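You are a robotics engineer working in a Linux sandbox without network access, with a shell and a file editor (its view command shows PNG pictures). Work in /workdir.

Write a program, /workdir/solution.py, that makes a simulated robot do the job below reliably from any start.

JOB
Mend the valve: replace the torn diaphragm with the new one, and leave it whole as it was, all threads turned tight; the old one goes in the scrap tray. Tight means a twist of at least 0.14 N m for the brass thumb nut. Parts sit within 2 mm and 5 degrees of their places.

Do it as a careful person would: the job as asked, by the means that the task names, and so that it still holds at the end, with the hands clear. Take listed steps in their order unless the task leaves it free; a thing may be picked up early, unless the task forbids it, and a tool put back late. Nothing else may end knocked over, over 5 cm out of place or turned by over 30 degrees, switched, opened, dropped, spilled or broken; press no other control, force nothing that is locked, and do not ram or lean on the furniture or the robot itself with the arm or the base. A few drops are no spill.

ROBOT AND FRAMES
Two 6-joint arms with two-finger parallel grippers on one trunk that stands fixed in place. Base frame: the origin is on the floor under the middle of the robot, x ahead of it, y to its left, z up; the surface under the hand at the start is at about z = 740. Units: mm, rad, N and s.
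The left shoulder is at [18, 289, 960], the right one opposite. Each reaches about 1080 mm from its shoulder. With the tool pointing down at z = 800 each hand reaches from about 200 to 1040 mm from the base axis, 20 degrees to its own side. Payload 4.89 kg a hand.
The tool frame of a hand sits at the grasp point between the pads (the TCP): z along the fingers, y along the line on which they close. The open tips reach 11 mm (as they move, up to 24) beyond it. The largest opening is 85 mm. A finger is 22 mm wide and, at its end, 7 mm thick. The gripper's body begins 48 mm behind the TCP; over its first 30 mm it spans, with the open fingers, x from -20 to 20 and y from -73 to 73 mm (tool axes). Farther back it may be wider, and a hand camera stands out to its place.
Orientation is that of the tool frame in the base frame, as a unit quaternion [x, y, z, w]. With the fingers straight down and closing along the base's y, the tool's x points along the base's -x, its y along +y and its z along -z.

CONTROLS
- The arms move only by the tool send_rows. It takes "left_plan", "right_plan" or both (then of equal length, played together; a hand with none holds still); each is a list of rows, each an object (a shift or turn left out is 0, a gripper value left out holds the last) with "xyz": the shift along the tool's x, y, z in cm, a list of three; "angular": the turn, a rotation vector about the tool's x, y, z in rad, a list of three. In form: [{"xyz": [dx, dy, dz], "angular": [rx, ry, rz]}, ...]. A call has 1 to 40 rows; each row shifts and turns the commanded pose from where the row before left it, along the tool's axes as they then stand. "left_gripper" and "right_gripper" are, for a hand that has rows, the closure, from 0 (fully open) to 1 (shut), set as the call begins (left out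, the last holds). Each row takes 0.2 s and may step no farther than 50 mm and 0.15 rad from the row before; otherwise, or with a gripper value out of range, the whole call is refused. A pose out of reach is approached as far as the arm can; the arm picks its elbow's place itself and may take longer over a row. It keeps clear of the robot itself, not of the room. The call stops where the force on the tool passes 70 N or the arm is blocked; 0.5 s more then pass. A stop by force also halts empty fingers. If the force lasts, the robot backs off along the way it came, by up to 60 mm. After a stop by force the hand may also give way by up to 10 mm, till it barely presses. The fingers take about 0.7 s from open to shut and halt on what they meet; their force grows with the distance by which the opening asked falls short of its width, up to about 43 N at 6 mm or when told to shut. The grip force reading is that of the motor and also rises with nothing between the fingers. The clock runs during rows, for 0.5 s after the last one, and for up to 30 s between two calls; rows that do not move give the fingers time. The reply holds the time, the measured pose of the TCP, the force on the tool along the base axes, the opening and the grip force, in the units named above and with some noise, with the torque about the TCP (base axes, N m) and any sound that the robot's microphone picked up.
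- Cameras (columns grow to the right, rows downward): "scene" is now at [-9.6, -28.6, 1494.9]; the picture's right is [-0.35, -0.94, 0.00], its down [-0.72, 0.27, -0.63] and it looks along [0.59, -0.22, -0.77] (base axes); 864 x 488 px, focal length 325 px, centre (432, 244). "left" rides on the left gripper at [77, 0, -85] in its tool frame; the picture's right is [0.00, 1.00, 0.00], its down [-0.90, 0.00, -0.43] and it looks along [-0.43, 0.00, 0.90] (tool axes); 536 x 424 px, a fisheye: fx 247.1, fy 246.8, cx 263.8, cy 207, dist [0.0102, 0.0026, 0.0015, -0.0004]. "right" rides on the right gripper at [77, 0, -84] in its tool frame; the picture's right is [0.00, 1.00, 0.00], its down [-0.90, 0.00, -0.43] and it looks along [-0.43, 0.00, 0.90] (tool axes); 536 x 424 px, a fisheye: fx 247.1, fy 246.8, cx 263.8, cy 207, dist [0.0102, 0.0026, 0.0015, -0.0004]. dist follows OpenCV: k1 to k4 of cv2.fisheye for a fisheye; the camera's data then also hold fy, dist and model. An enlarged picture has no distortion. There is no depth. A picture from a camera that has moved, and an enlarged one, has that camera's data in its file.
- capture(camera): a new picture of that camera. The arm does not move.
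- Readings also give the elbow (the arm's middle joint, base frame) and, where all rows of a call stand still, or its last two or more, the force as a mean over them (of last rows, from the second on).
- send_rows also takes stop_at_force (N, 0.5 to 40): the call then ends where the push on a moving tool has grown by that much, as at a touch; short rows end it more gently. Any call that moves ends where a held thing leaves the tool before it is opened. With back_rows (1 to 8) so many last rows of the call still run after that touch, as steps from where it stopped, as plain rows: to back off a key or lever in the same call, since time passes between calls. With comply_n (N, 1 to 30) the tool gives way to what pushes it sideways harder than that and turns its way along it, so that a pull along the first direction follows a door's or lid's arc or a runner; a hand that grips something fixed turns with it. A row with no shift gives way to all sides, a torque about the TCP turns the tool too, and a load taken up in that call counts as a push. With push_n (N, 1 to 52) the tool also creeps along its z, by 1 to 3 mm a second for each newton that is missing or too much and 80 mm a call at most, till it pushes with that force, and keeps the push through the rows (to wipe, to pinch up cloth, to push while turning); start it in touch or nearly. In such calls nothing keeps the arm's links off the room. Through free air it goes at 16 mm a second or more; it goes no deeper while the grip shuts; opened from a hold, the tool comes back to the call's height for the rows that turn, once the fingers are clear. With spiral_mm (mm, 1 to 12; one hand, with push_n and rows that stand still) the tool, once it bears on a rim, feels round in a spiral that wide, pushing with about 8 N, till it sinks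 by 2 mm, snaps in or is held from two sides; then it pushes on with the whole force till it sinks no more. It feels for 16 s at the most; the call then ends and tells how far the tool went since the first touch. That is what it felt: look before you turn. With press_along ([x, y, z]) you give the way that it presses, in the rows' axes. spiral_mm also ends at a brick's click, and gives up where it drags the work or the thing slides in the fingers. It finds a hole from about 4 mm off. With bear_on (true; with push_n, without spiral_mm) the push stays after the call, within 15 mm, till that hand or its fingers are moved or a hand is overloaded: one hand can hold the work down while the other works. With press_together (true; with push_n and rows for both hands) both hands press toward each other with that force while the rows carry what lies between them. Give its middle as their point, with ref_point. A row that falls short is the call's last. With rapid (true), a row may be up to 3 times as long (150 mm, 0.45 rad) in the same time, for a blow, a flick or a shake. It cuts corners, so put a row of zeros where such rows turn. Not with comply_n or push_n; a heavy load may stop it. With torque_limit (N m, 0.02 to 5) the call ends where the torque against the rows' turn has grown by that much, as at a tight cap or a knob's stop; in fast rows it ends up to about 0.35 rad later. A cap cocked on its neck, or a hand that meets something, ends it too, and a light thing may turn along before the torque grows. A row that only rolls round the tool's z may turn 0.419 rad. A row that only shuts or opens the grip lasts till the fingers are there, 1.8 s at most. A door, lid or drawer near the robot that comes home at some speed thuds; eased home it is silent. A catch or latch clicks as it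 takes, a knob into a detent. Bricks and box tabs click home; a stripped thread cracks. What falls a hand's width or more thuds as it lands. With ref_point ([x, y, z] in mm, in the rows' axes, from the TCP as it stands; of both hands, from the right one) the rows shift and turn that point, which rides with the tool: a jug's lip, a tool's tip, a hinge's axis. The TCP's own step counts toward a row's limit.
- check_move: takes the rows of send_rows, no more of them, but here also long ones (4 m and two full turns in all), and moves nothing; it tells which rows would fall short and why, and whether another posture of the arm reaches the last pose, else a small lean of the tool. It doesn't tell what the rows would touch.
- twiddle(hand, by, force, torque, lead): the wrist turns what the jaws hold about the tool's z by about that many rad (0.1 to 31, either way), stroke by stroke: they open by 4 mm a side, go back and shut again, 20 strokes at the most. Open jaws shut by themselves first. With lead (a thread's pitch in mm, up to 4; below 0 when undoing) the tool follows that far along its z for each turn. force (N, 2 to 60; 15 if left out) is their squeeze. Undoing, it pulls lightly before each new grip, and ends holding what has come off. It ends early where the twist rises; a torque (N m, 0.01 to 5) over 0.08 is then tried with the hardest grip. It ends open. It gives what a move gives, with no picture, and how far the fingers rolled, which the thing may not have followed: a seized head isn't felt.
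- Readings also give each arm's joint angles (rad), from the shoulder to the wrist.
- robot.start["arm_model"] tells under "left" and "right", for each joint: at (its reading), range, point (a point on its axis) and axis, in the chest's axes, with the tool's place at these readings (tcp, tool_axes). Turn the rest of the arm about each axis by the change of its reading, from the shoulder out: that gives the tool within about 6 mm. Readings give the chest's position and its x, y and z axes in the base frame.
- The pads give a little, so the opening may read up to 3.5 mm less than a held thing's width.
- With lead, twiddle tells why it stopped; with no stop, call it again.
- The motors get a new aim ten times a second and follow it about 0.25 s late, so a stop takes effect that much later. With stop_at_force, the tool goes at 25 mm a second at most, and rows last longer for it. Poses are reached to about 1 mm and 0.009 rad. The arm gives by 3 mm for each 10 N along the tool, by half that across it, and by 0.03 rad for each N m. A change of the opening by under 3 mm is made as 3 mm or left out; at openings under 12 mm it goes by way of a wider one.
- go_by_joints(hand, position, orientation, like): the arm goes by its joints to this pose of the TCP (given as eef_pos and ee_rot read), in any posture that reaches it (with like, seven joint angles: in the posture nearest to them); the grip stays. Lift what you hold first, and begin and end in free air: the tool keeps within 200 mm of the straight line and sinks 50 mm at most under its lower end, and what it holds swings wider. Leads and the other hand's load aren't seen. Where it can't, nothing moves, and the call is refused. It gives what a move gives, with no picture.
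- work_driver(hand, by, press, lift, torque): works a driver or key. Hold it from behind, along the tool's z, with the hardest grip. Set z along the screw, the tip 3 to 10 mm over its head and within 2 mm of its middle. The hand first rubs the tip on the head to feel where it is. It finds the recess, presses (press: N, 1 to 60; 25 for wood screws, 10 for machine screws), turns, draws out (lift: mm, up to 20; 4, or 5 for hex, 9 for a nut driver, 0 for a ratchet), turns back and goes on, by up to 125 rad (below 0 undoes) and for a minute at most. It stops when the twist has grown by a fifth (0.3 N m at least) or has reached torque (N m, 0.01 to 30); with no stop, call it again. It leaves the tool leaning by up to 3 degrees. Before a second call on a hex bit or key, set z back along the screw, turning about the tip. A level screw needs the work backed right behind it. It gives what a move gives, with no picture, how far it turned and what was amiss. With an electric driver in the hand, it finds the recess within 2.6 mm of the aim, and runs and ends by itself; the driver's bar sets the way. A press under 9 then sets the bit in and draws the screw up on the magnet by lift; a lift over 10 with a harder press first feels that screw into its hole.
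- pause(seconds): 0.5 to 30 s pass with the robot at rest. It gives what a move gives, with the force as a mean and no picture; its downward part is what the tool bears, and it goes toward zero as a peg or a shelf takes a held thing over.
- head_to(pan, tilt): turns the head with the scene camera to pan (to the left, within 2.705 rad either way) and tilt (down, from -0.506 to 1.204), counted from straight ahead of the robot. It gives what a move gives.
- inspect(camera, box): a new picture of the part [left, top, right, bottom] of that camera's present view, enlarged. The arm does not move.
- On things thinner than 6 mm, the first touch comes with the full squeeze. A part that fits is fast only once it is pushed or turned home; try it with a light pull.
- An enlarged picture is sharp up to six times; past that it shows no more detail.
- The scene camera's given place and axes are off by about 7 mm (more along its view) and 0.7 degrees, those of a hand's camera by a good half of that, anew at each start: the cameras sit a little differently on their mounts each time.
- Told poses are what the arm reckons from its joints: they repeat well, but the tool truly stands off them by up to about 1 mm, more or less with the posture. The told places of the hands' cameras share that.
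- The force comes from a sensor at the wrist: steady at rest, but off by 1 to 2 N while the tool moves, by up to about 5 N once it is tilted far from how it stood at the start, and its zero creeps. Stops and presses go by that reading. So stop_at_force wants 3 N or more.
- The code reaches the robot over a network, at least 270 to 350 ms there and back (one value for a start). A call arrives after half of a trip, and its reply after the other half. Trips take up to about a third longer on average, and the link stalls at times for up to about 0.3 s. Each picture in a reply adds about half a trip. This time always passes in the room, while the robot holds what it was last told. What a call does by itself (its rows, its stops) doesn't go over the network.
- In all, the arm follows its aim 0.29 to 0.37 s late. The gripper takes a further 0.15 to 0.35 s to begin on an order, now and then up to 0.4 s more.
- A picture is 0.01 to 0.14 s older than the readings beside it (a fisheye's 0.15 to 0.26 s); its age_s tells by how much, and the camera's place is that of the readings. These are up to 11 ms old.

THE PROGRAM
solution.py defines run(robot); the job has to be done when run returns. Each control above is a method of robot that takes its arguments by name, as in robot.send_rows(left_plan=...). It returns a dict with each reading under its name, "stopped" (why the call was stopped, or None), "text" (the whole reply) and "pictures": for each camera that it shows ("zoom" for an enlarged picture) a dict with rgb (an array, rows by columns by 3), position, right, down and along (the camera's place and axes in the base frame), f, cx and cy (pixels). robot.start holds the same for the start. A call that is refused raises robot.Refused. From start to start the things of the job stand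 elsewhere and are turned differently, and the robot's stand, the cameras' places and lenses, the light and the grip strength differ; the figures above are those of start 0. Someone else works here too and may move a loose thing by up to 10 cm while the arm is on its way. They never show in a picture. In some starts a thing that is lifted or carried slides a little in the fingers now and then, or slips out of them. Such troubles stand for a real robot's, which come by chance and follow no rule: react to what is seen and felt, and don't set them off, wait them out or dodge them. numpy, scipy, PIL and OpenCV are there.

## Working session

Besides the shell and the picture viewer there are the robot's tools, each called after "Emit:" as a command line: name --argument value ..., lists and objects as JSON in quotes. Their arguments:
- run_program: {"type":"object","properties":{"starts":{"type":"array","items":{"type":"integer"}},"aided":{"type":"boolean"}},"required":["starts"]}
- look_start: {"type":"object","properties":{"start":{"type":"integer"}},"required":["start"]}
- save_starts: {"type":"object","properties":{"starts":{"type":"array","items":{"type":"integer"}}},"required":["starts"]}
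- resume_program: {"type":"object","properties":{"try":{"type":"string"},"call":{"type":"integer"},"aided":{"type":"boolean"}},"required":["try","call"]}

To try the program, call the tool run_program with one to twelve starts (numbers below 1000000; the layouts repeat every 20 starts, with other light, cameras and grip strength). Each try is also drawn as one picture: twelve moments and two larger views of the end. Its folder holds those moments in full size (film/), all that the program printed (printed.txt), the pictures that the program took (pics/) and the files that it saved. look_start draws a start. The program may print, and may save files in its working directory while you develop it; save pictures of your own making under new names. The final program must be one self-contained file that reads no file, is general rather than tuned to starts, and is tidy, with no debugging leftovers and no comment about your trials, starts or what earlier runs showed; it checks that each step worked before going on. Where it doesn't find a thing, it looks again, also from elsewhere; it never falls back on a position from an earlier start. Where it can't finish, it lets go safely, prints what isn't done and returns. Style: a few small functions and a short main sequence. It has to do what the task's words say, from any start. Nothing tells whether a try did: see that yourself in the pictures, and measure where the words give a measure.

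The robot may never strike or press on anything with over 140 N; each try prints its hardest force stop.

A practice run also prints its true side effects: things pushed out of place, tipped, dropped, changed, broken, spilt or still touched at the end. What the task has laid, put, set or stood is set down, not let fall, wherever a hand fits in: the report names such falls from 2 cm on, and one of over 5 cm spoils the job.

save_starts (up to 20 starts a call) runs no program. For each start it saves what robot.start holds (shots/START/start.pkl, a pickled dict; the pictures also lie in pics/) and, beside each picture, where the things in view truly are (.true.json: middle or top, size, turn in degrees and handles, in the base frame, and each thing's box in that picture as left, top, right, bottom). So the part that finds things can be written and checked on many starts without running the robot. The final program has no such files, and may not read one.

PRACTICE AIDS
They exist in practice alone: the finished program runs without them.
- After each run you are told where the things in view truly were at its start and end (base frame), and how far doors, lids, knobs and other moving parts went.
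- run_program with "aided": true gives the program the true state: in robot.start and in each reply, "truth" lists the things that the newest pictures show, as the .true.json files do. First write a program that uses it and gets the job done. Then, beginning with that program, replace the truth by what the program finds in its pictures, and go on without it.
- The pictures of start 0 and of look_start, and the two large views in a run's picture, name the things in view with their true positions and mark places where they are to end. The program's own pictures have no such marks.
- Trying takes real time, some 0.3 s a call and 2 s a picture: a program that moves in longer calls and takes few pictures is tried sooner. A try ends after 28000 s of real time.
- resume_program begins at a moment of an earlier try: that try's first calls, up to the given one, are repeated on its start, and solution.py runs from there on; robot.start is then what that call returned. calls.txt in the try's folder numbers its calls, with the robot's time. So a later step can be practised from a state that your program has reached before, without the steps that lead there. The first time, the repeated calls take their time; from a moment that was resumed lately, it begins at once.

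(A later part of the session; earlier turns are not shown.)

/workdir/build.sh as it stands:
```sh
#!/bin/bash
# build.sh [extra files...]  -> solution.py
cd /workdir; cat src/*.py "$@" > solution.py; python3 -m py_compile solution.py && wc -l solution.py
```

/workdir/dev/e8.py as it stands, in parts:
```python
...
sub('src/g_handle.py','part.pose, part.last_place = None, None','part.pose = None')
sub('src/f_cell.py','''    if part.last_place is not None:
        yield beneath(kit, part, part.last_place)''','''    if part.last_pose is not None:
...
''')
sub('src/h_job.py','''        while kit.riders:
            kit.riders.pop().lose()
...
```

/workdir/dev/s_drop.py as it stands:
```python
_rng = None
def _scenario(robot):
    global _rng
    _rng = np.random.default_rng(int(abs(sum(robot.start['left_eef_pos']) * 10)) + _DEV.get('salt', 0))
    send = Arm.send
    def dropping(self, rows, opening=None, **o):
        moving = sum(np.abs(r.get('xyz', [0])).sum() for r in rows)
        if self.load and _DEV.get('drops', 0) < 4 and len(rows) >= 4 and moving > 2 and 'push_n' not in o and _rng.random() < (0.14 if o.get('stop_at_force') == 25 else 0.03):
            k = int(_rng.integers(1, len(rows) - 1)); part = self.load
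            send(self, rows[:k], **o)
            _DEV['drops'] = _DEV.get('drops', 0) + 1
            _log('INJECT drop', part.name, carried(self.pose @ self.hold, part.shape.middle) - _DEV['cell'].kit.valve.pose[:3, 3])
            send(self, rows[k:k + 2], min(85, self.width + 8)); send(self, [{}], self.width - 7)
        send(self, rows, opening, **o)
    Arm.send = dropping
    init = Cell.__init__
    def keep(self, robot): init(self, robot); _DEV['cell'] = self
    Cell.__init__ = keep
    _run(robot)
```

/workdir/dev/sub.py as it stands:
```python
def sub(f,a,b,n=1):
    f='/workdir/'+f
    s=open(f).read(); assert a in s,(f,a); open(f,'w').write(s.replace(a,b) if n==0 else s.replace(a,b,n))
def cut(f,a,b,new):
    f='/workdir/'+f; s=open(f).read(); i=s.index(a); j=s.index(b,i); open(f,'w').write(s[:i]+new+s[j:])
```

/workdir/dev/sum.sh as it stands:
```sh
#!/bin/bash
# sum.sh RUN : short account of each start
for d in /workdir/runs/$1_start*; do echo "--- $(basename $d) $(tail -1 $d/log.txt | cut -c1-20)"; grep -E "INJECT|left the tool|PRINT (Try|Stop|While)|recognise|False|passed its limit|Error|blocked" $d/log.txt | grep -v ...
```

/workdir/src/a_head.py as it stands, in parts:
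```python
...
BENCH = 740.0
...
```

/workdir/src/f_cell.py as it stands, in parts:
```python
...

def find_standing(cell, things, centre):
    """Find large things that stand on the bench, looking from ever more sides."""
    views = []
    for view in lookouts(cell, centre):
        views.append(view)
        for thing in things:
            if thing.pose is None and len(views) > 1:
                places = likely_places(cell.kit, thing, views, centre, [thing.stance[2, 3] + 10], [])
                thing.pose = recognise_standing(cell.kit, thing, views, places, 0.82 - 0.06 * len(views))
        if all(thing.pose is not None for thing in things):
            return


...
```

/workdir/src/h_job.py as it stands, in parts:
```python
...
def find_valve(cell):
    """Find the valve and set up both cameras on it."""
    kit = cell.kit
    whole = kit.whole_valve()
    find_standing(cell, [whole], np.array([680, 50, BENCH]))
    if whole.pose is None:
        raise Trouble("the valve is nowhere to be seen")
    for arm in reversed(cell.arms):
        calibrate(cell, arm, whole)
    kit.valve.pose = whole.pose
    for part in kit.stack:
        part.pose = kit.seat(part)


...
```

```bash
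cd /workdir && dev/sum.sh 035 135 10; grep -h "standing leaflet" runs/035*/log.txt | sed -E 's/at \[[^]]*\]//' | cut -c1-140; grep -c "standing valve" runs/035*/log.txt | tr '\n' ' '
```

```text
--- 035_start176 [ 616  1401s  2742r]
[ 10] standing valve 3 None False
[ 13] standing valve 4 None False
[ 16] standing valve 5 None False
[ 85] recognise new diaphragm [544.11 151.77 751.49] tilt 1.0 | err [0.93 0.22 0.58] tilt 0 agree [0.88 0.96] ov25
[ 94] pull False dF -7.0 dz 0.00 o 22.1 
[ 101] pull False dF -8.7 dz 0.00 o 21.8 
[ 108] pull False dF -8.4 dz 0.00 o 20.4 
[ 115] pull False dF -7.7 dz 0.00 o 20.4 
[ 122] pull False dF -8.0 dz 0.10 o 20.4 
[ 129] pull False dF -7.5 dz 0.00 o 20.4 
--- 035_start177 [ 719  1673s  3001r]
[ 10] standing valve 3 None False
[ 13] standing valve 4 None False
[ 16] standing valve 5 None False
[ 85] recognise new diaphragm [615.12 9.84 885.85] None agree [0. 0.] ov25
[ 97] recognise new diaphragm [614.76 -11.99 875.11] None agree [0.34 0.32] ov28
[ 110] recognise new diaphragm [591.2 40.65 759.53] None agree [0.34 0.49] ov31
[ 124] recognise new diaphragm [621.34 -0.12 814.33] None agree [0.02 0.5 ] ov34
[ 140] recognise new diaphragm [732.77 -38.4 748.72] tilt 0.9 | err [ 1.78 0.42 -0.03] tilt 0 agree [0.83 0.97] ov37
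[ 150] pull False dF -8.1 dz 0.00 o 22.0 
[ 157] pull False dF -7.3 dz 0.00 o 21.7 
--- 035_start178 [ 652  1495s  2739r]
[ 10] standing valve 3 None False
[ 13] standing valve 4 None False
[ 82] recognise new diaphragm [647.06 276.54 751.45] tilt 2.0 | err [ 0.2 0.39 -0.14] tilt 0 agree [0.83 0.97] ov24
[ 91] pull False dF -10.6 dz 0.00 o 20.3 
[ 98] pull False dF -5.4 dz 0.00 o 20.3 
[ 105] pull False dF -7.8 dz 0.00 o 20.3 
[ 112] pull False dF -7.8 dz 0.00 o 20.3 
[ 119] pull False dF -5.9 dz 0.00 o 20.3 
[ 126] pull False dF -7.7 dz -0.10 o 20.3 
[ 156] pull False dF -7.8 dz 0.00 o 20.3 
--- 035_start179 [ 670  1565s  2808r]
[ 10] standing valve 3 None False
[ 13] standing valve 4 None False
[ 82] recognise new diaphragm [623.85 15.86 878.04] None agree [0. 0.] ov24
[ 95] recognise new diaphragm [633.24 -35.45 826.39] None agree [0.28 0.61] ov27
[ 108] recognise new diaphragm [590.21 32.92 759.83] None agree [0.34 0.56] ov30
[ 122] recognise new diaphragm [620.44 0.01 813.8 ] None agree [0.5 0.71] ov33
[ 137] recognise new diaphragm [486.36 -56.41 751.47] tilt 0.9 | err [ 0.63 0.34 -0.56] tilt 0 agree [0.85 0.96] ov36
[ 147] pull False dF -8.6 dz 0.00 o 22.0 
[ 154] pull False dF -8.1 dz 0.00 o 21.7 
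[ 161] pull False dF -7.8 dz 0.00 o 20.5 
--- 035_start180 [ 609  1220s  1862r]
[ 83] pull False dF -7.2 dz 0.00 o 21.9 
[ 90] pull False dF -5.9 dz 0.00 o 21.9 
[ 97] pull False dF -8.6 dz 0.00 o 21.9 
[ 104] pull False dF -7.0 dz 0.00 o 20.4 
[ 111] pull False dF -7.8 dz 0.00 o 20.4 
[ 118] pull False dF -7.7 dz 0.00 o 20.4 
[ 148] pull False dF -5.8 dz 0.00 o 21.6 
[ 155] pull False dF -5.7 dz 0.00 o 21.9 
[ 162] pull False dF -6.0 dz 0.00 o 21.9 
[ 169] pull False dF -5.7 dz 0.00 o 21.6 
--- 035_start181 [ 667  1558s  3061r]
[ 10] standing valve 3 None False
[ 13] standing valve 4 None False
[ 16] standing valve 5 None False
[ 85] recognise new diaphragm [673.59 139.69 751.37] tilt 0.7 | err [-0.21 -0.01 -0.34] tilt 0 agree [0.84 0.97] ov25
[ 95] pull False dF -8.1 dz 0.00 o 20.3 
[ 102] pull False dF -7.3 dz 0.00 o 20.3 
[ 109] pull False dF -6.7 dz 0.00 o 20.3 
[ 116] pull False dF -5.2 dz 0.00 o 20.3 
[ 123] pull False dF -2.9 dz 0.00 o 20.3 
[ 130] pull False dF -7.8 dz 0.00 o 20.3 
--- 035_start182 [ 602  1228s  1875r]
[ 82] pull False dF -6.7 dz 0.00 o 22.0 
[ 89] pull False dF -6.3 dz 0.00 o 22.0 
[ 96] pull False dF -6.2 dz 0.00 o 21.5 
[ 103] pull False dF -7.4 dz 0.10 o 20.5 
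[ 110] pull False dF -4.0 dz 0.00 o 20.5 
[ 117] pull False dF -3.8 dz 0.00 o 20.5 
[ 147] pull False dF -5.0 dz 0.10 o 22.0 
[ 154] pull False dF -5.2 dz 0.00 o 22.0 
[ 161] pull False dF -5.8 dz 0.00 o 21.5 
[ 168] pull False dF -4.9 dz 0.00 o 21.2 
--- 035_start183 [ 678  1606s  3125r]
[ 10] standing valve 3 None False
[ 13] standing valve 4 None False
[ 83] recognise new diaphragm [637.11 114.6 751.39] tilt 0.7 | err [ 0.23 0.28 -0.55] tilt 0 agree [0.91 0.95] ov24
[ 93] pull False dF -7.3 dz 0.00 o 22.1 
[ 100] pull False dF -7.8 dz 0.00 o 21.6 
[ 107] pull False dF -7.8 dz 0.00 o 20.4 
[ 114] pull False dF -4.9 dz 0.00 o 20.4 
[ 121] pull False dF -6.9 dz 0.00 o 20.4 
[ 128] pull False dF -7.7 dz 0.00 o 21.1 
[ 158] pull False dF -8.0 dz 0.00 o 22.1 
--- 035_start184 [ 636  1412s  2670r]
[ 10] standing valve 3 None False
[ 13] standing valve 4 None False
[ 83] recognise new diaphragm [706.92 -14.09 751.7 ] tilt 1.4 | err [-0.22 -0.9 0.46] tilt 0 agree [0.85 0.98] ov24
[ 93] pull False dF -8.1 dz 0.10 o 22.0 
[ 100] pull False dF -8.2 dz 0.00 o 22.0 
[ 107] pull False dF -6.5 dz 0.00 o 20.5 
[ 114] pull False dF -7.7 dz 0.00 o 20.5 
[ 121] pull False dF -6.8 dz 0.10 o 20.5 
[ 128] pull False dF -6.8 dz 0.00 o 20.5 
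[ 158] pull False dF -5.7 dz 0.00 o 22.0 
--- 035_start185 [ 615  1425s  2766r]
[ 10] standing valve 3 None False
[ 13] standing valve 4 None False
[ 16] standing valve 5 None False
[ 85] recognise new diaphragm [669.68 145.52 751.13] tilt 0.4 | err [-0.64 0.06 -0.84] tilt 0 agree [0.91 0.96] ov25
[ 95] pull False dF -4.6 dz 0.00 o 21.9 
[ 102] pull False dF -7.9 dz 0.00 o 20.4 
[ 109] pull False dF -8.3 dz 0.00 o 20.4 
[ 116] pull False dF -7.2 dz 0.00 o 20.4 
[ 123] pull False dF -5.0 dz 0.00 o 20.4 
[ 130] pull False dF -6.5 dz 0.00 o 20.4 
--- 035_start186 [ 621  1491s  2974r]
[ 10] standing valve 3 None False
[ 13] standing valve 4 None False
[ 16] standing valve 5 None False
[ 19] standing valve 6 None False
[ 89] recognise new diaphragm [563.04 130.29 751.64] tilt 2.1 | err [ 0.74 -0.28 0.22] tilt 0 agree [0.83 1. ] ov26
[ 99] pull False dF -8.1 dz 0.00 o 20.3 
[ 106] pull False dF -7.0 dz 0.00 o 20.3 
[ 113] pull False dF -8.3 dz 0.00 o 20.3 
[ 120] pull False dF -5.4 dz 0.00 o 20.3 
[ 127] pull False dF -8.8 dz 0.00 o 20.3 
--- 035_start191 [ 614  1426s  2626r]
[ 10] standing valve 3 None False
[ 13] standing valve 4 None False
[ 82] recognise new diaphragm [652.42 276.54 750.95] tilt 0.8 | err [-0.45 -0.84 0.17] tilt 0 agree [0.87 1. ] ov24
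[ 92] pull False dF -8.8 dz 0.00 o 20.4 
[ 99] pull False dF -7.3 dz 0.00 o 20.4 
[ 106] pull False dF -6.4 dz 0.00 o 20.4 
[ 113] pull False dF -6.4 dz 0.00 o 20.4 
[ 120] pull False dF -10.7 dz 0.00 o 20.4 
[ 127] pull False dF -6.7 dz 0.00 o 20.4 
[ 157] pull False dF -7.9 dz 0.00 o 20.4 
[  67   273s  1350r] standing leaflet 2  tilt 60.0 yaw -8.7 | err [-18.77   1.71  -0.25] tilt 0 yaw -99.0 agree [0.76 0.85] ov18
[  67   277s  1349r] standing leaflet 2  tilt 60.0 yaw -1.3 | err [-16.72   2.82  -0.25] tilt 0 yaw -91.0 agree [0.88 0.91] ov18
[  64   242s  1135r] standing leaflet 2  tilt 60.0 yaw 1.0 | err [-18.77   2.86  -0.25] tilt 0 yaw -89.0 agree [0.83 0.83] ov17
[  64   240s  1080r] standing leaflet 2  tilt 60.0 yaw -15.1 | err [-18.87   4.94  -0.25] tilt 0 yaw -105.0 agree [0.75 0.86] ov17
[  55   120s   251r] standing leaflet 2  tilt 60.0 yaw -8.6 | err [-17.89   4.19  -0.25] tilt 0 yaw -98.0 agree [0.86 0.9 ] ov14
[  67   263s  1243r] standing leaflet 2  tilt 60.0 yaw -4.2 | err [-21.16   1.27  -0.25] tilt 0 yaw -94.0 agree [0.86 0.84] ov18
[  55   121s   258r] standing leaflet 2  tilt 60.0 yaw -3.5 | err [-18.31   5.53  -0.25] tilt 0 yaw -93.0 agree [0.85 0.89] ov14
[  64   238s  1151r] standing leaflet 2  tilt 60.0 yaw -1.7 | err [-19.53   3.35  -0.25] tilt 0 yaw -92.0 agree [0.89 0.8 ] ov17
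[  64   234s  1151r] standing leaflet 2  tilt 60.0 yaw -0.7 | err [-18.48   1.37  -0.25] tilt 0 yaw -91.0 agree [0.86 0.9 ] ov17
[  67   275s  1351r] standing leaflet 2  tilt 60.0 yaw 0.2 | err [-19.2    3.31  -0.25] tilt 0 yaw -90.0 agree [0.9  0.88] ov18
[  70   314s  1491r] standing leaflet 2  tilt 60.0 yaw 2.9 | err [-17.91   2.09  -0.25] tilt 0 yaw -87.0 agree [0.88 0.84] ov19
[  64   242s  1141r] standing leaflet 2  tilt 60.0 yaw -4.8 | err [-19.38   0.94  -0.25] tilt 0 yaw -95.0 agree [0.89 0.77] ov17
runs/035_start176/log.txt:5 runs/035_start177/log.txt:5 runs/035_start178/log.txt:4 runs/035_start179/log.txt:4 runs/035_start180/log.txt:1 runs/035_start181/log.txt:5 runs/035_start182/log.txt:1 runs/035_start183/log.txt:4 runs/035_start184/log.txt:4 runs/035_start185/log.txt:5 runs/035_start186/log.txt:6 runs/035_start191/log.txt:4 
```

```bash
cd /workdir; grep -h "=====" runs/035_start177/log.txt | sed -E 's/ at \[[^]]*\]//' | cut -c1-140; grep -h "twiddle" runs/035*/log.txt | cut -c1-200 | head -30
```

```text
[ 205   603s  1749r] ===== take_off front thumb nut tilt 0.0 yaw -0.8 | err [0.63 0.04 0.98] tilt 0 yaw -86.0
[ 273   750s  1949r] ===== take_off back thumb nut tilt 0.2 yaw -70.7 | err [ 1.28 -0.3   1.2 ] tilt 0 yaw -74.0
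[ 294   795s  2005r] ===== take_off cover tilt 0.0 yaw 0.1 | err [1.8  0.45 0.73] tilt 0 yaw -90.0
[ 315   831s  2060r] ===== take_off air cylinder tilt 0.0 yaw 0.2 | err [ 1.74 -0.09  0.48] tilt 0 yaw -90.0
[ 323   845s  2075r] ===== look_into air cylinder tilt 0.0 yaw 0.2 | err [ 1.74 -0.09  0.48] tilt 0 yaw -90.0
[ 323   845s  2075r] ===== take_off piston tilt 0.0 yaw 0.2 | err [ 1.72 -0.59  2.48] tilt 0 yaw -90.0
[ 344   884s  2119r] ===== take_off guide plate tilt 0.0 yaw -0.3 | err [ 0.74 -0.58  0.48] tilt 0 yaw -90.0
[ 386   972s  2210r] ===== take_off thrust pad tilt 85.6 yaw -82.9 | err [ 0.79 -0.14  0.44] tilt 86 yaw -179.0
[ 407  1024s  2254r] ===== throw_away torn diaphragm tilt 0.0 yaw -0.9 | err [-0.88  0.14 -0.15] tilt 0 yaw -90.0
[ 433  1077s  2307r] ===== put_in new diaphragm tilt 0.8 yaw -1.2 | err [1.87 0.61 0.25] tilt 0 yaw -40.0
[ 479  1159s  2377r] ===== put_in thrust pad tilt 1.0 yaw 3.2 | err [ 1.07 -0.24  0.41] tilt 0 yaw 162.0
[ 507  1212s  2418r] ===== put_in guide plate tilt 0.2 yaw -0.0 | err [1.25 0.36 0.71] tilt 0 yaw -90.0
[ 533  1261s  2481r] ===== put_in air cylinder tilt 0.3 yaw 0.3 | err [ 0.86 -0.19  0.76] tilt 0 yaw -90.0
[ 541  1274s  2494r] ===== look_into air cylinder tilt 0.3 yaw 0.3 | err [ 0.86 -0.19  0.76] tilt 0 yaw -90.0
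[ 541  1274s  2494r] ===== put_in piston tilt 0.3 yaw 0.3 | err [0.83 0.27 0.79] tilt 0 yaw -89.0
[ 541  1274s  2494r] ===== put_in stroke sleeve tilt 0.6 yaw -0.0 | err [1.69 0.31 0.29] tilt 0 yaw -90.0
[ 567  1320s  2546r] ===== put_in cover tilt 0.4 yaw 0.0 | err [1.9  0.44 0.89] tilt 0 yaw -90.0
[ 633  1468s  2704r] ===== screw_on front thumb nut tilt 1.1 yaw -3.8 | err [1.23 0.01 1.22] tilt 0 yaw 77.0
[ 704  1619s  2899r] ===== screw_on back thumb nut tilt 1.0 yaw -1.1 | err [1.54 0.07 0.88] tilt 0 yaw 94.0
[ 711  1644s  2945r] ===== tighten front thumb nut tilt 1.1 yaw -3.8 | err [1.23 0.01 1.22] tilt 0 yaw 72.0
[ 718  1669s  2998r] ===== tighten back thumb nut tilt 1.0 yaw -1.1 | err [1.54 0.07 0.88] tilt 0 yaw 73.0
[ 606  1369s  2688r]    call twiddle left [601.   18.9 900.3] F [0.2, -0.3, 0.7] o 32.3 the twist at the wrist rose to the torque asked for 
[ 613  1394s  2737r]    call twiddle left [639.  -19.  899.3] F [0.2, 0.3, 0.6] o 32.6 the twist at the wrist rose to the torque asked for 
[ 709  1641s  2942r]    call twiddle left [602.2  19.3 898.6] F [-0.4, 0.1, -0.3] o 31.3 the twist at the wrist rose to the torque asked for 
[ 716  1666s  2996r]    call twiddle left [639.9 -19.1 900. ] F [-0.4, 0.2, -0.6] o 32.9 the twist at the wrist rose to the torque asked for 
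[ 642  1465s  2687r]    call twiddle left [701.2 118.8 898.6] F [0.5, 0.9, 0.6] o 31.2 the twist at the wrist rose to the torque asked for 
[ 649  1487s  2733r]    call twiddle left [739.5  81.2 898.3] F [0.1, 0.4, 0.7] o 32.0 the twist at the wrist rose to the torque asked for 
[ 660  1531s  2746r]    call twiddle left [601.3  19.  899.5] F [-0.3, -0.8, 2.2] o 31.6 the twist at the wrist rose to the torque asked for 
[ 667  1558s  2802r]    call twiddle left [639.4 -19.1 899. ] F [0.7, -1.0, 2.5] o 32.5 the twist at the wrist rose to the torque asked for 
[ 599  1192s  1816r]    call twiddle left [551.2 -31.4 900.2] F [0.2, 0.2, -0.1] o 31.2 the twist at the wrist rose to the torque asked for 
[ 606  1214s  1857r]    call twiddle left [589.8 -68.5 899.9] F [0.1, 0.5, -0.9] o 32.4 the twist at the wrist rose to the torque asked for 
[ 657  1530s  3009r]    call twiddle left [751.   69.1 899.6] F [0.1, 1.1, -0.7] o 33.5 the twist at the wrist rose to the torque asked for 
[ 664  1551s  3056r]    call twiddle left [788.8  31.1 899.3] F [0.4, 1.3, -0.7] o 33.1 the twist at the wrist rose to the torque asked for 
[ 592  1201s  1830r]    call twiddle left [602.  -30.4 899.6] F [0.3, -0.2, -0.6] o 32.5 the twist at the wrist rose to the torque asked for 
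[ 599  1221s  1869r]    call twiddle left [639.5 -68.6 899.6] F [0.5, -0.2, 0.3] o 32.5 the twist at the wrist rose to the torque asked for 
[ 669  1576s  3068r]    call twiddle left [651.3  19.1 897.1] F [0.8, 0.6, 0.3] o 32.9 the twist at the wrist rose to the torque asked for 
[ 675  1598s  3118r]    call twiddle left [689.5 -18.8 897.7] F [0.4, 0.7, 0.0] o 32.4 the twist at the wrist rose to the torque asked for 
[ 626  1383s  2622r]    call twiddle left [600.7 -31.7 900.1] F [-0.4, -0.3, 0.9] o 32.5 the twist at the wrist rose to the torque asked for 
[ 633  1404s  2665r]    call twiddle left [639.  -69.5 900.3] F [-0.3, -0.4, 0.9] o 31.2 the twist at the wrist rose to the torque asked for 
[ 605  1395s  2721r]    call twiddle left [650.9  18.4 898.7] F [-0.3, 0.3, 0.1] o 31.5 the twist at the wrist rose to the torque asked for 
[ 612  1418s  2761r]    call twiddle left [689.6 -18.5 898.9] F [-0.5, 0.1, 0.1] o 32.4 the twist at the wrist rose to the torque asked for 
[ 611  1461s  2916r]    call twiddle left [650.9 118.2 899.5] F [1.9, -1.0, 0.1] o 31.6 the twist at the wrist rose to the torque asked for 
[ 618  1484s  2968r]    call twiddle left [689.2  80.9 899.3] F [1.2, -1.2, -0.8] o 31.6 the twist at the wrist rose to the torque asked for 
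[ 604  1396s  2587r]    call twiddle left [650.8 168.6 900.1] F [0.8, 0.6, 0.4] o 31.1 the twist at the wrist rose to the torque asked for 
[ 611  1418s  2622r]    call twiddle left [688.8 130.4 898.5] F [0.8, 0.4, 0.7] o 31.1 the twist at the wrist rose to the torque asked for 
```

```bash
cd /workdir/dev && python3 - <<'EOF'
from sub import *
sub('src/f_cell.py','''def find_standing(cell, things, centre):
    """Find large things that stand on the bench, looking from ever more sides."""''','''def find_standing(cell, things, centre, least=0.7):
    """Find large things that stand on the bench, looking from ever more sides and asking less of each."""''')
sub('src/f_cell.py','0.82 - 0.06 * len(views))','least * 0.91 ** (len(views) - 2))')
sub('src/h_job.py','np.array([680, 50, BENCH]))','np.array([680, 50, BENCH]), least=0.48)')
EOF
cat > sum.sh <<'EOF'
#!/bin/bash
# sum.sh RUN : short account of each start
for d in /workdir/runs/$1_start*; do echo "--- $(basename $d) $(tail -1 $d/log.txt | cut -c1-20)"; grep -E "INJECT|left the tool|PRINT (Try|Stop|While)|recognise|False|passed its limit|Error|blocked" $d/log.txt | grep -vE "slipped out|pull False" | sed -E 's/ at \[[^]]*\]//; s/yaw [-0-9.]*//g; s/ +/ /g; s/ [0-9]+s [0-9]+r\]/]/' | cut -c1-${2:-125} | tail -n +2 | head -${3:-14}; done
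EOF
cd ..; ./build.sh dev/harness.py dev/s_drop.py
```

```text
1666 solution.py
```

Emit:
run_program --starts '[187,188,189,190,192,193,194,195,196,197,198,199]' --aided true

```text
start 187: the program ran to its end; ended at 1627 s after 745 calls; force stops 0; side effects: none; picture: runs/036_start187/film.png
truly, at the start (base frame, mm): new diaphragm middle [694.0, 118.0, 747.0], turned 27.0 degrees; guide plate middle [720.0, -50.0, 816.0], turned -90.0 degrees; air cylinder middle [720.0, -56.0, 837.0], turned -90.0 degrees; valve cover middle [720.0, -50.0, 862.0], turned -90.0 degrees; brass thumb nut middle [701.0, -31.0, 879.0], turned -90.0 degrees; brass thumb nut middle [739.0, -69.0, 879.0], turned -90.0 degrees; scrap top [770.0, -350.0, 744.0], turned -90.0 degrees; scrap tray middle [770.0, -350.0, 757.0], turned -90.0 degrees
truly, at the end (base frame, mm): guide plate middle [720.0, -50.0, 816.0], turned -91.0 degrees; air cylinder middle [720.0, -56.0, 837.0], turned -90.0 degrees; valve cover middle [720.0, -51.0, 862.0], turned -90.0 degrees; brass thumb nut middle [701.0, -31.0, 879.0], turned 143.0 degrees; brass thumb nut middle [739.0, -69.0, 879.0], turned 71.0 degrees; torn diaphragm middle [770.0, -348.0, 751.0], turned -90.0 degrees; scrap top [770.0, -350.0, 744.0], turned -90.0 degrees
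The valve is mended.

start 188: the program ran to its end; ended at 1697 s after 776 calls; force stops 0; side effects: none; picture: runs/036_start188/film.png
truly, at the start (base frame, mm): new diaphragm middle [697.0, 61.0, 747.0], turned 66.0 degrees; guide plate middle [770.0, 150.0, 816.0], turned -90.0 degrees; air cylinder middle [770.0, 144.0, 837.0], turned -90.0 degrees; valve cover middle [770.0, 150.0, 862.0], turned -90.0 degrees; brass thumb nut middle [751.0, 169.0, 879.0], turned -90.0 degrees; brass thumb nut middle [789.0, 131.0, 879.0], turned -90.0 degrees; scrap top [820.0, -150.0, 744.0], turned -90.0 degrees; scrap tray middle [820.0, -150.0, 757.0], turned -90.0 degrees
truly, at the end (base frame, mm): guide plate middle [771.0, 149.0, 816.0], turned -90.0 degrees; air cylinder middle [770.0, 144.0, 837.0], turned -90.0 degrees; valve cover middle [770.0, 149.0, 862.0], turned -90.0 degrees; brass thumb nut middle [751.0, 169.0, 879.0], turned 97.0 degrees; brass thumb nut middle [789.0, 131.0, 879.0], turned 39.0 degrees; torn diaphragm middle [819.0, -149.0, 751.0], turned -37.0 degrees; scrap top [820.0, -149.0, 744.0], turned -90.0 degrees
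The valve is mended.

start 189: the program ran to its end; ended at 1689 s after 779 calls; force stops 0; side effects: none; picture: runs/036_start189/film.png
truly, at the start (base frame, mm): new diaphragm middle [672.0, 185.0, 747.0], turned -120.0 degrees; guide plate middle [720.0, 50.0, 816.0], turned -90.0 degrees; air cylinder middle [720.0, 44.0, 837.0], turned -90.0 degrees; valve cover middle [720.0, 50.0, 862.0], turned -90.0 degrees; brass thumb nut middle [701.0, 69.0, 879.0], turned -90.0 degrees; brass thumb nut middle [739.0, 31.0, 879.0], turned -90.0 degrees; scrap top [770.0, -250.0, 744.0], turned -90.0 degrees; scrap tray middle [770.0, -250.0, 757.0], turned -90.0 degrees
truly, at the end (base frame, mm): guide plate middle [720.0, 49.0, 816.0], turned -90.0 degrees; air cylinder middle [721.0, 55.0, 837.0], turned 90.0 degrees; valve piston middle [478.0, 289.0, 761.0], turned 45.0 degrees; stroke sleeve middle [478.0, 288.0, 769.0], turned 59.0 degrees; valve cover middle [661.0, -90.0, 750.0], turned -90.0 degrees; brass thumb nut middle [601.0, 89.0, 747.0], turned -117.0 degrees; brass thumb nut middle [600.0, 30.0, 747.0], turned -78.0 degrees; torn diaphragm middle [770.0, -249.0, 751.0], turned -90.0 degrees; scrap top [770.0, -250.0, 744.0], turned -90.0 degrees
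Stopped: there is no room for the stroke sleeve.

start 190: the program ran to its end; ended at 1344 s after 629 calls; force stops 0; side effects: none; picture: runs/036_start190/film.png
truly, at the start (base frame, mm): new diaphragm middle [572.0, 176.0, 747.0], turned 154.0 degrees; guide plate middle [670.0, 50.0, 816.0], turned -90.0 degrees; air cylinder middle [670.0, 44.0, 837.0], turned -90.0 degrees; valve cover middle [670.0, 50.0, 862.0], turned -90.0 degrees; brass thumb nut middle [651.0, 69.0, 879.0], turned -90.0 degrees; brass thumb nut middle [689.0, 31.0, 879.0], turned -90.0 degrees; scrap top [720.0, -250.0, 744.0], turned -90.0 degrees; leaflet middle [946.0, 168.0, 873.0], turned -101.0 degrees; scrap tray middle [720.0, -250.0, 757.0], turned -90.0 degrees
truly, at the end (base frame, mm): guide plate middle [670.0, 51.0, 816.0], turned -90.0 degrees; air cylinder middle [670.0, 44.0, 837.0], turned -90.0 degrees; valve cover middle [670.0, 50.0, 862.0], turned -90.0 degrees; brass thumb nut middle [651.0, 69.0, 879.0], turned 72.0 degrees; brass thumb nut middle [689.0, 31.0, 879.0], turned 65.0 degrees; torn diaphragm middle [720.0, -250.0, 751.0], turned -97.0 degrees; scrap top [720.0, -250.0, 744.0], turned -90.0 degrees
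The valve is mended.

start 192: the program ran to its end; ended at 1536 s after 720 calls; force stops 0; side effects: none; picture: runs/036_start192/film.png
truly, at the start (base frame, mm): new diaphragm middle [609.0, 278.0, 747.0], turned 38.0 degrees; guide plate middle [670.0, 150.0, 816.0], turned -90.0 degrees; air cylinder middle [670.0, 144.0, 837.0], turned -90.0 degrees; valve cover middle [670.0, 150.0, 862.0], turned -90.0 degrees; brass thumb nut middle [651.0, 169.0, 879.0], turned -90.0 degrees; brass thumb nut middle [689.0, 131.0, 879.0], turned -90.0 degrees; scrap top [720.0, -150.0, 744.0], turned -90.0 degrees; scrap tray middle [720.0, -150.0, 757.0], turned -90.0 degrees
truly, at the end (base frame, mm): guide plate middle [670.0, 150.0, 816.0], turned -90.0 degrees; air cylinder middle [670.0, 145.0, 837.0], turned -90.0 degrees; valve cover middle [671.0, 151.0, 862.0], turned -90.0 degrees; brass thumb nut middle [651.0, 169.0, 879.0], turned 54.0 degrees; brass thumb nut middle [689.0, 131.0, 879.0], turned -133.0 degrees; torn diaphragm middle [720.0, -149.0, 751.0], turned -86.0 degrees; scrap top [720.0, -150.0, 744.0], turned -90.0 degrees
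The valve is mended.

start 193: the program ran to its end; ended at 1460 s after 674 calls; force stops 0; side effects: none; picture: runs/036_start193/film.png
truly, at the start (base frame, mm): new diaphragm middle [731.0, -85.0, 747.0], turned 53.0 degrees; guide plate middle [720.0, 50.0, 816.0], turned -90.0 degrees; air cylinder middle [720.0, 44.0, 837.0], turned -90.0 degrees; valve cover middle [720.0, 50.0, 862.0], turned -90.0 degrees; brass thumb nut middle [701.0, 69.0, 879.0], turned -90.0 degrees; brass thumb nut middle [739.0, 31.0, 879.0], turned -90.0 degrees; scrap top [770.0, -250.0, 744.0], turned -90.0 degrees; scrap tray middle [770.0, -250.0, 757.0], turned -90.0 degrees
truly, at the end (base frame, mm): guide plate middle [720.0, 50.0, 816.0], turned -90.0 degrees; air cylinder middle [720.0, 45.0, 837.0], turned -90.0 degrees; valve cover middle [720.0, 50.0, 862.0], turned -90.0 degrees; brass thumb nut middle [701.0, 69.0, 879.0], turned 99.0 degrees; brass thumb nut middle [739.0, 31.0, 879.0], turned 70.0 degrees; torn diaphragm middle [769.0, -250.0, 751.0], turned -91.0 degrees; scrap top [770.0, -250.0, 744.0], turned -90.0 degrees
The valve is mended.

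start 194: the program ran to its end; ended at 1657 s after 741 calls; force stops 0; side effects: none; picture: runs/036_start194/film.png
truly, at the start (base frame, mm): new diaphragm middle [566.0, 192.0, 747.0], turned -17.0 degrees; guide plate middle [670.0, 50.0, 816.0], turned -90.0 degrees; air cylinder middle [670.0, 44.0, 837.0], turned -90.0 degrees; valve cover middle [670.0, 50.0, 862.0], turned -90.0 degrees; brass thumb nut middle [651.0, 69.0, 879.0], turned -90.0 degrees; brass thumb nut middle [689.0, 31.0, 879.0], turned -90.0 degrees; scrap top [720.0, -250.0, 744.0], turned -90.0 degrees
truly, at the end (base frame, mm): guide plate middle [670.0, 50.0, 816.0], turned -90.0 degrees; air cylinder middle [670.0, 45.0, 837.0], turned -90.0 degrees; valve cover middle [669.0, 50.0, 862.0], turned -90.0 degrees; brass thumb nut middle [651.0, 69.0, 879.0], turned 122.0 degrees; brass thumb nut middle [689.0, 31.0, 879.0], turned 76.0 degrees; torn diaphragm middle [720.0, -249.0, 751.0], turned -91.0 degrees; scrap top [720.0, -250.0, 744.0], turned -90.0 degrees
The valve is mended.

start 195: the program ran to its end; ended at 1451 s after 649 calls; force stops 0; side effects: none; picture: runs/036_start195/film.png
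truly, at the start (base frame, mm): new diaphragm middle [609.0, 109.0, 747.0], turned -36.0 degrees; guide plate middle [720.0, 50.0, 816.0], turned -90.0 degrees; air cylinder middle [720.0, 44.0, 837.0], turned -90.0 degrees; valve cover middle [720.0, 50.0, 862.0], turned -90.0 degrees; brass thumb nut middle [701.0, 69.0, 879.0], turned -90.0 degrees; brass thumb nut middle [739.0, 31.0, 879.0], turned -90.0 degrees; scrap top [770.0, -250.0, 744.0], turned -90.0 degrees; scrap tray middle [770.0, -250.0, 757.0], turned -90.0 degrees
truly, at the end (base frame, mm): guide plate middle [719.0, 50.0, 816.0], turned -90.0 degrees; air cylinder middle [721.0, 45.0, 837.0], turned -90.0 degrees; valve cover middle [720.0, 50.0, 862.0], turned -90.0 degrees; brass thumb nut middle [701.0, 69.0, 879.0], turned 100.0 degrees; brass thumb nut middle [739.0, 31.0, 879.0], turned 105.0 degrees; torn diaphragm middle [770.0, -250.0, 751.0], turned -92.0 degrees; scrap top [770.0, -250.0, 744.0], turned -90.0 degrees
The valve is mended.

start 196: the program ran to its end; ended at 1552 s after 728 calls; force stops 0; side effects: none; picture: runs/036_start196/film.png
truly, at the start (base frame, mm): new diaphragm middle [543.0, 153.0, 747.0], turned -70.0 degrees; guide plate middle [620.0, 0.0, 816.0], turned -90.0 degrees; air cylinder middle [620.0, -6.0, 837.0], turned -90.0 degrees; valve cover middle [620.0, 0.0, 862.0], turned -90.0 degrees; brass thumb nut middle [601.0, 19.0, 879.0], turned -90.0 degrees; brass thumb nut middle [639.0, -19.0, 879.0], turned -90.0 degrees; scrap top [670.0, -300.0, 744.0], turned -90.0 degrees; scrap tray middle [670.0, -300.0, 757.0], turned -90.0 degrees
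truly, at the end (base frame, mm): guide plate middle [620.0, 0.0, 816.0], turned -90.0 degrees; air cylinder middle [621.0, -5.0, 837.0], turned -90.0 degrees; valve cover middle [620.0, -1.0, 862.0], turned -90.0 degrees; brass thumb nut middle [601.0, 19.0, 879.0], turned 97.0 degrees; brass thumb nut middle [639.0, -19.0, 879.0], turned -166.0 degrees; torn diaphragm middle [670.0, -301.0, 751.0], turned -90.0 degrees; scrap top [671.0, -300.0, 744.0], turned -90.0 degrees
The valve is mended.

start 197: the program ran to its end; ended at 1859 s after 850 calls; force stops 0; side effects: none; picture: runs/036_start197/film.png
truly, at the start (base frame, mm): new diaphragm middle [735.0, -39.0, 747.0], turned -40.0 degrees; guide plate middle [620.0, 0.0, 816.0], turned -90.0 degrees; air cylinder middle [620.0, -6.0, 837.0], turned -90.0 degrees; valve cover middle [620.0, 0.0, 862.0], turned -90.0 degrees; brass thumb nut middle [601.0, 19.0, 879.0], turned -90.0 degrees; brass thumb nut middle [639.0, -19.0, 879.0], turned -90.0 degrees; scrap top [670.0, -300.0, 744.0], turned -90.0 degrees; scrap tray middle [670.0, -300.0, 757.0], turned -90.0 degrees
truly, at the end (base frame, mm): guide plate middle [620.0, 0.0, 816.0], turned -89.0 degrees; air cylinder middle [621.0, -6.0, 837.0], turned -90.0 degrees; valve cover middle [620.0, 0.0, 862.0], turned -90.0 degrees; brass thumb nut middle [601.0, 19.0, 879.0], turned 80.0 degrees; brass thumb nut middle [639.0, -19.0, 879.0], turned 80.0 degrees; torn diaphragm middle [670.0, -300.0, 751.0], turned -90.0 degrees; scrap top [670.0, -300.0, 744.0], turned -90.0 degrees
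The valve is mended.

start 198: the program ran to its end; ended at 1370 s after 657 calls; force stops 0; side effects: none; picture: runs/036_start198/film.png
truly, at the start (base frame, mm): new diaphragm middle [647.0, 279.0, 747.0], turned 115.0 degrees; guide plate middle [720.0, 100.0, 816.0], turned -90.0 degrees; air cylinder middle [720.0, 94.0, 837.0], turned -90.0 degrees; valve cover middle [720.0, 100.0, 862.0], turned -90.0 degrees; brass thumb nut middle [701.0, 119.0, 879.0], turned -90.0 degrees; brass thumb nut middle [739.0, 81.0, 879.0], turned -90.0 degrees; scrap top [770.0, -200.0, 744.0], turned -90.0 degrees; scrap tray middle [770.0, -200.0, 757.0], turned -90.0 degrees
truly, at the end (base frame, mm): guide plate middle [721.0, 99.0, 816.0], turned -90.0 degrees; air cylinder middle [720.0, 94.0, 837.0], turned -90.0 degrees; valve cover middle [720.0, 99.0, 862.0], turned -90.0 degrees; brass thumb nut middle [701.0, 119.0, 879.0], turned 82.0 degrees; brass thumb nut middle [739.0, 81.0, 879.0], turned 54.0 degrees; torn diaphragm middle [792.0, -205.0, 752.0], turned 114.0 degrees; scrap top [770.0, -200.0, 744.0], turned -90.0 degrees
The valve is mended.

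start 199: the program ran to its end; ended at 1542 s after 705 calls; force stops 0; side effects: none; picture: runs/036_start199/film.png
truly, at the start (base frame, mm): new diaphragm middle [483.0, -54.0, 747.0], turned -87.0 degrees; guide plate middle [620.0, 0.0, 816.0], turned -90.0 degrees; air cylinder middle [620.0, -6.0, 837.0], turned -90.0 degrees; valve cover middle [620.0, 0.0, 862.0], turned -90.0 degrees; brass thumb nut middle [601.0, 19.0, 879.0], turned -90.0 degrees; brass thumb nut middle [639.0, -19.0, 879.0], turned -90.0 degrees; scrap top [670.0, -300.0, 744.0], turned -90.0 degrees; scrap tray middle [670.0, -300.0, 757.0], turned -90.0 degrees; leaflet middle [863.0, 48.0, 873.0], turned -105.0 degrees
truly, at the end (base frame, mm): guide plate middle [620.0, -1.0, 816.0], turned -90.0 degrees; air cylinder middle [620.0, -6.0, 837.0], turned -90.0 degrees; valve cover middle [620.0, -1.0, 862.0], turned -90.0 degrees; brass thumb nut middle [601.0, 19.0, 879.0], turned 77.0 degrees; brass thumb nut middle [639.0, -19.0, 879.0], turned 77.0 degrees; torn diaphragm middle [671.0, -299.0, 751.0], turned -90.0 degrees; scrap top [670.0, -300.0, 744.0], turned -90.0 degrees
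The valve is mended.
```

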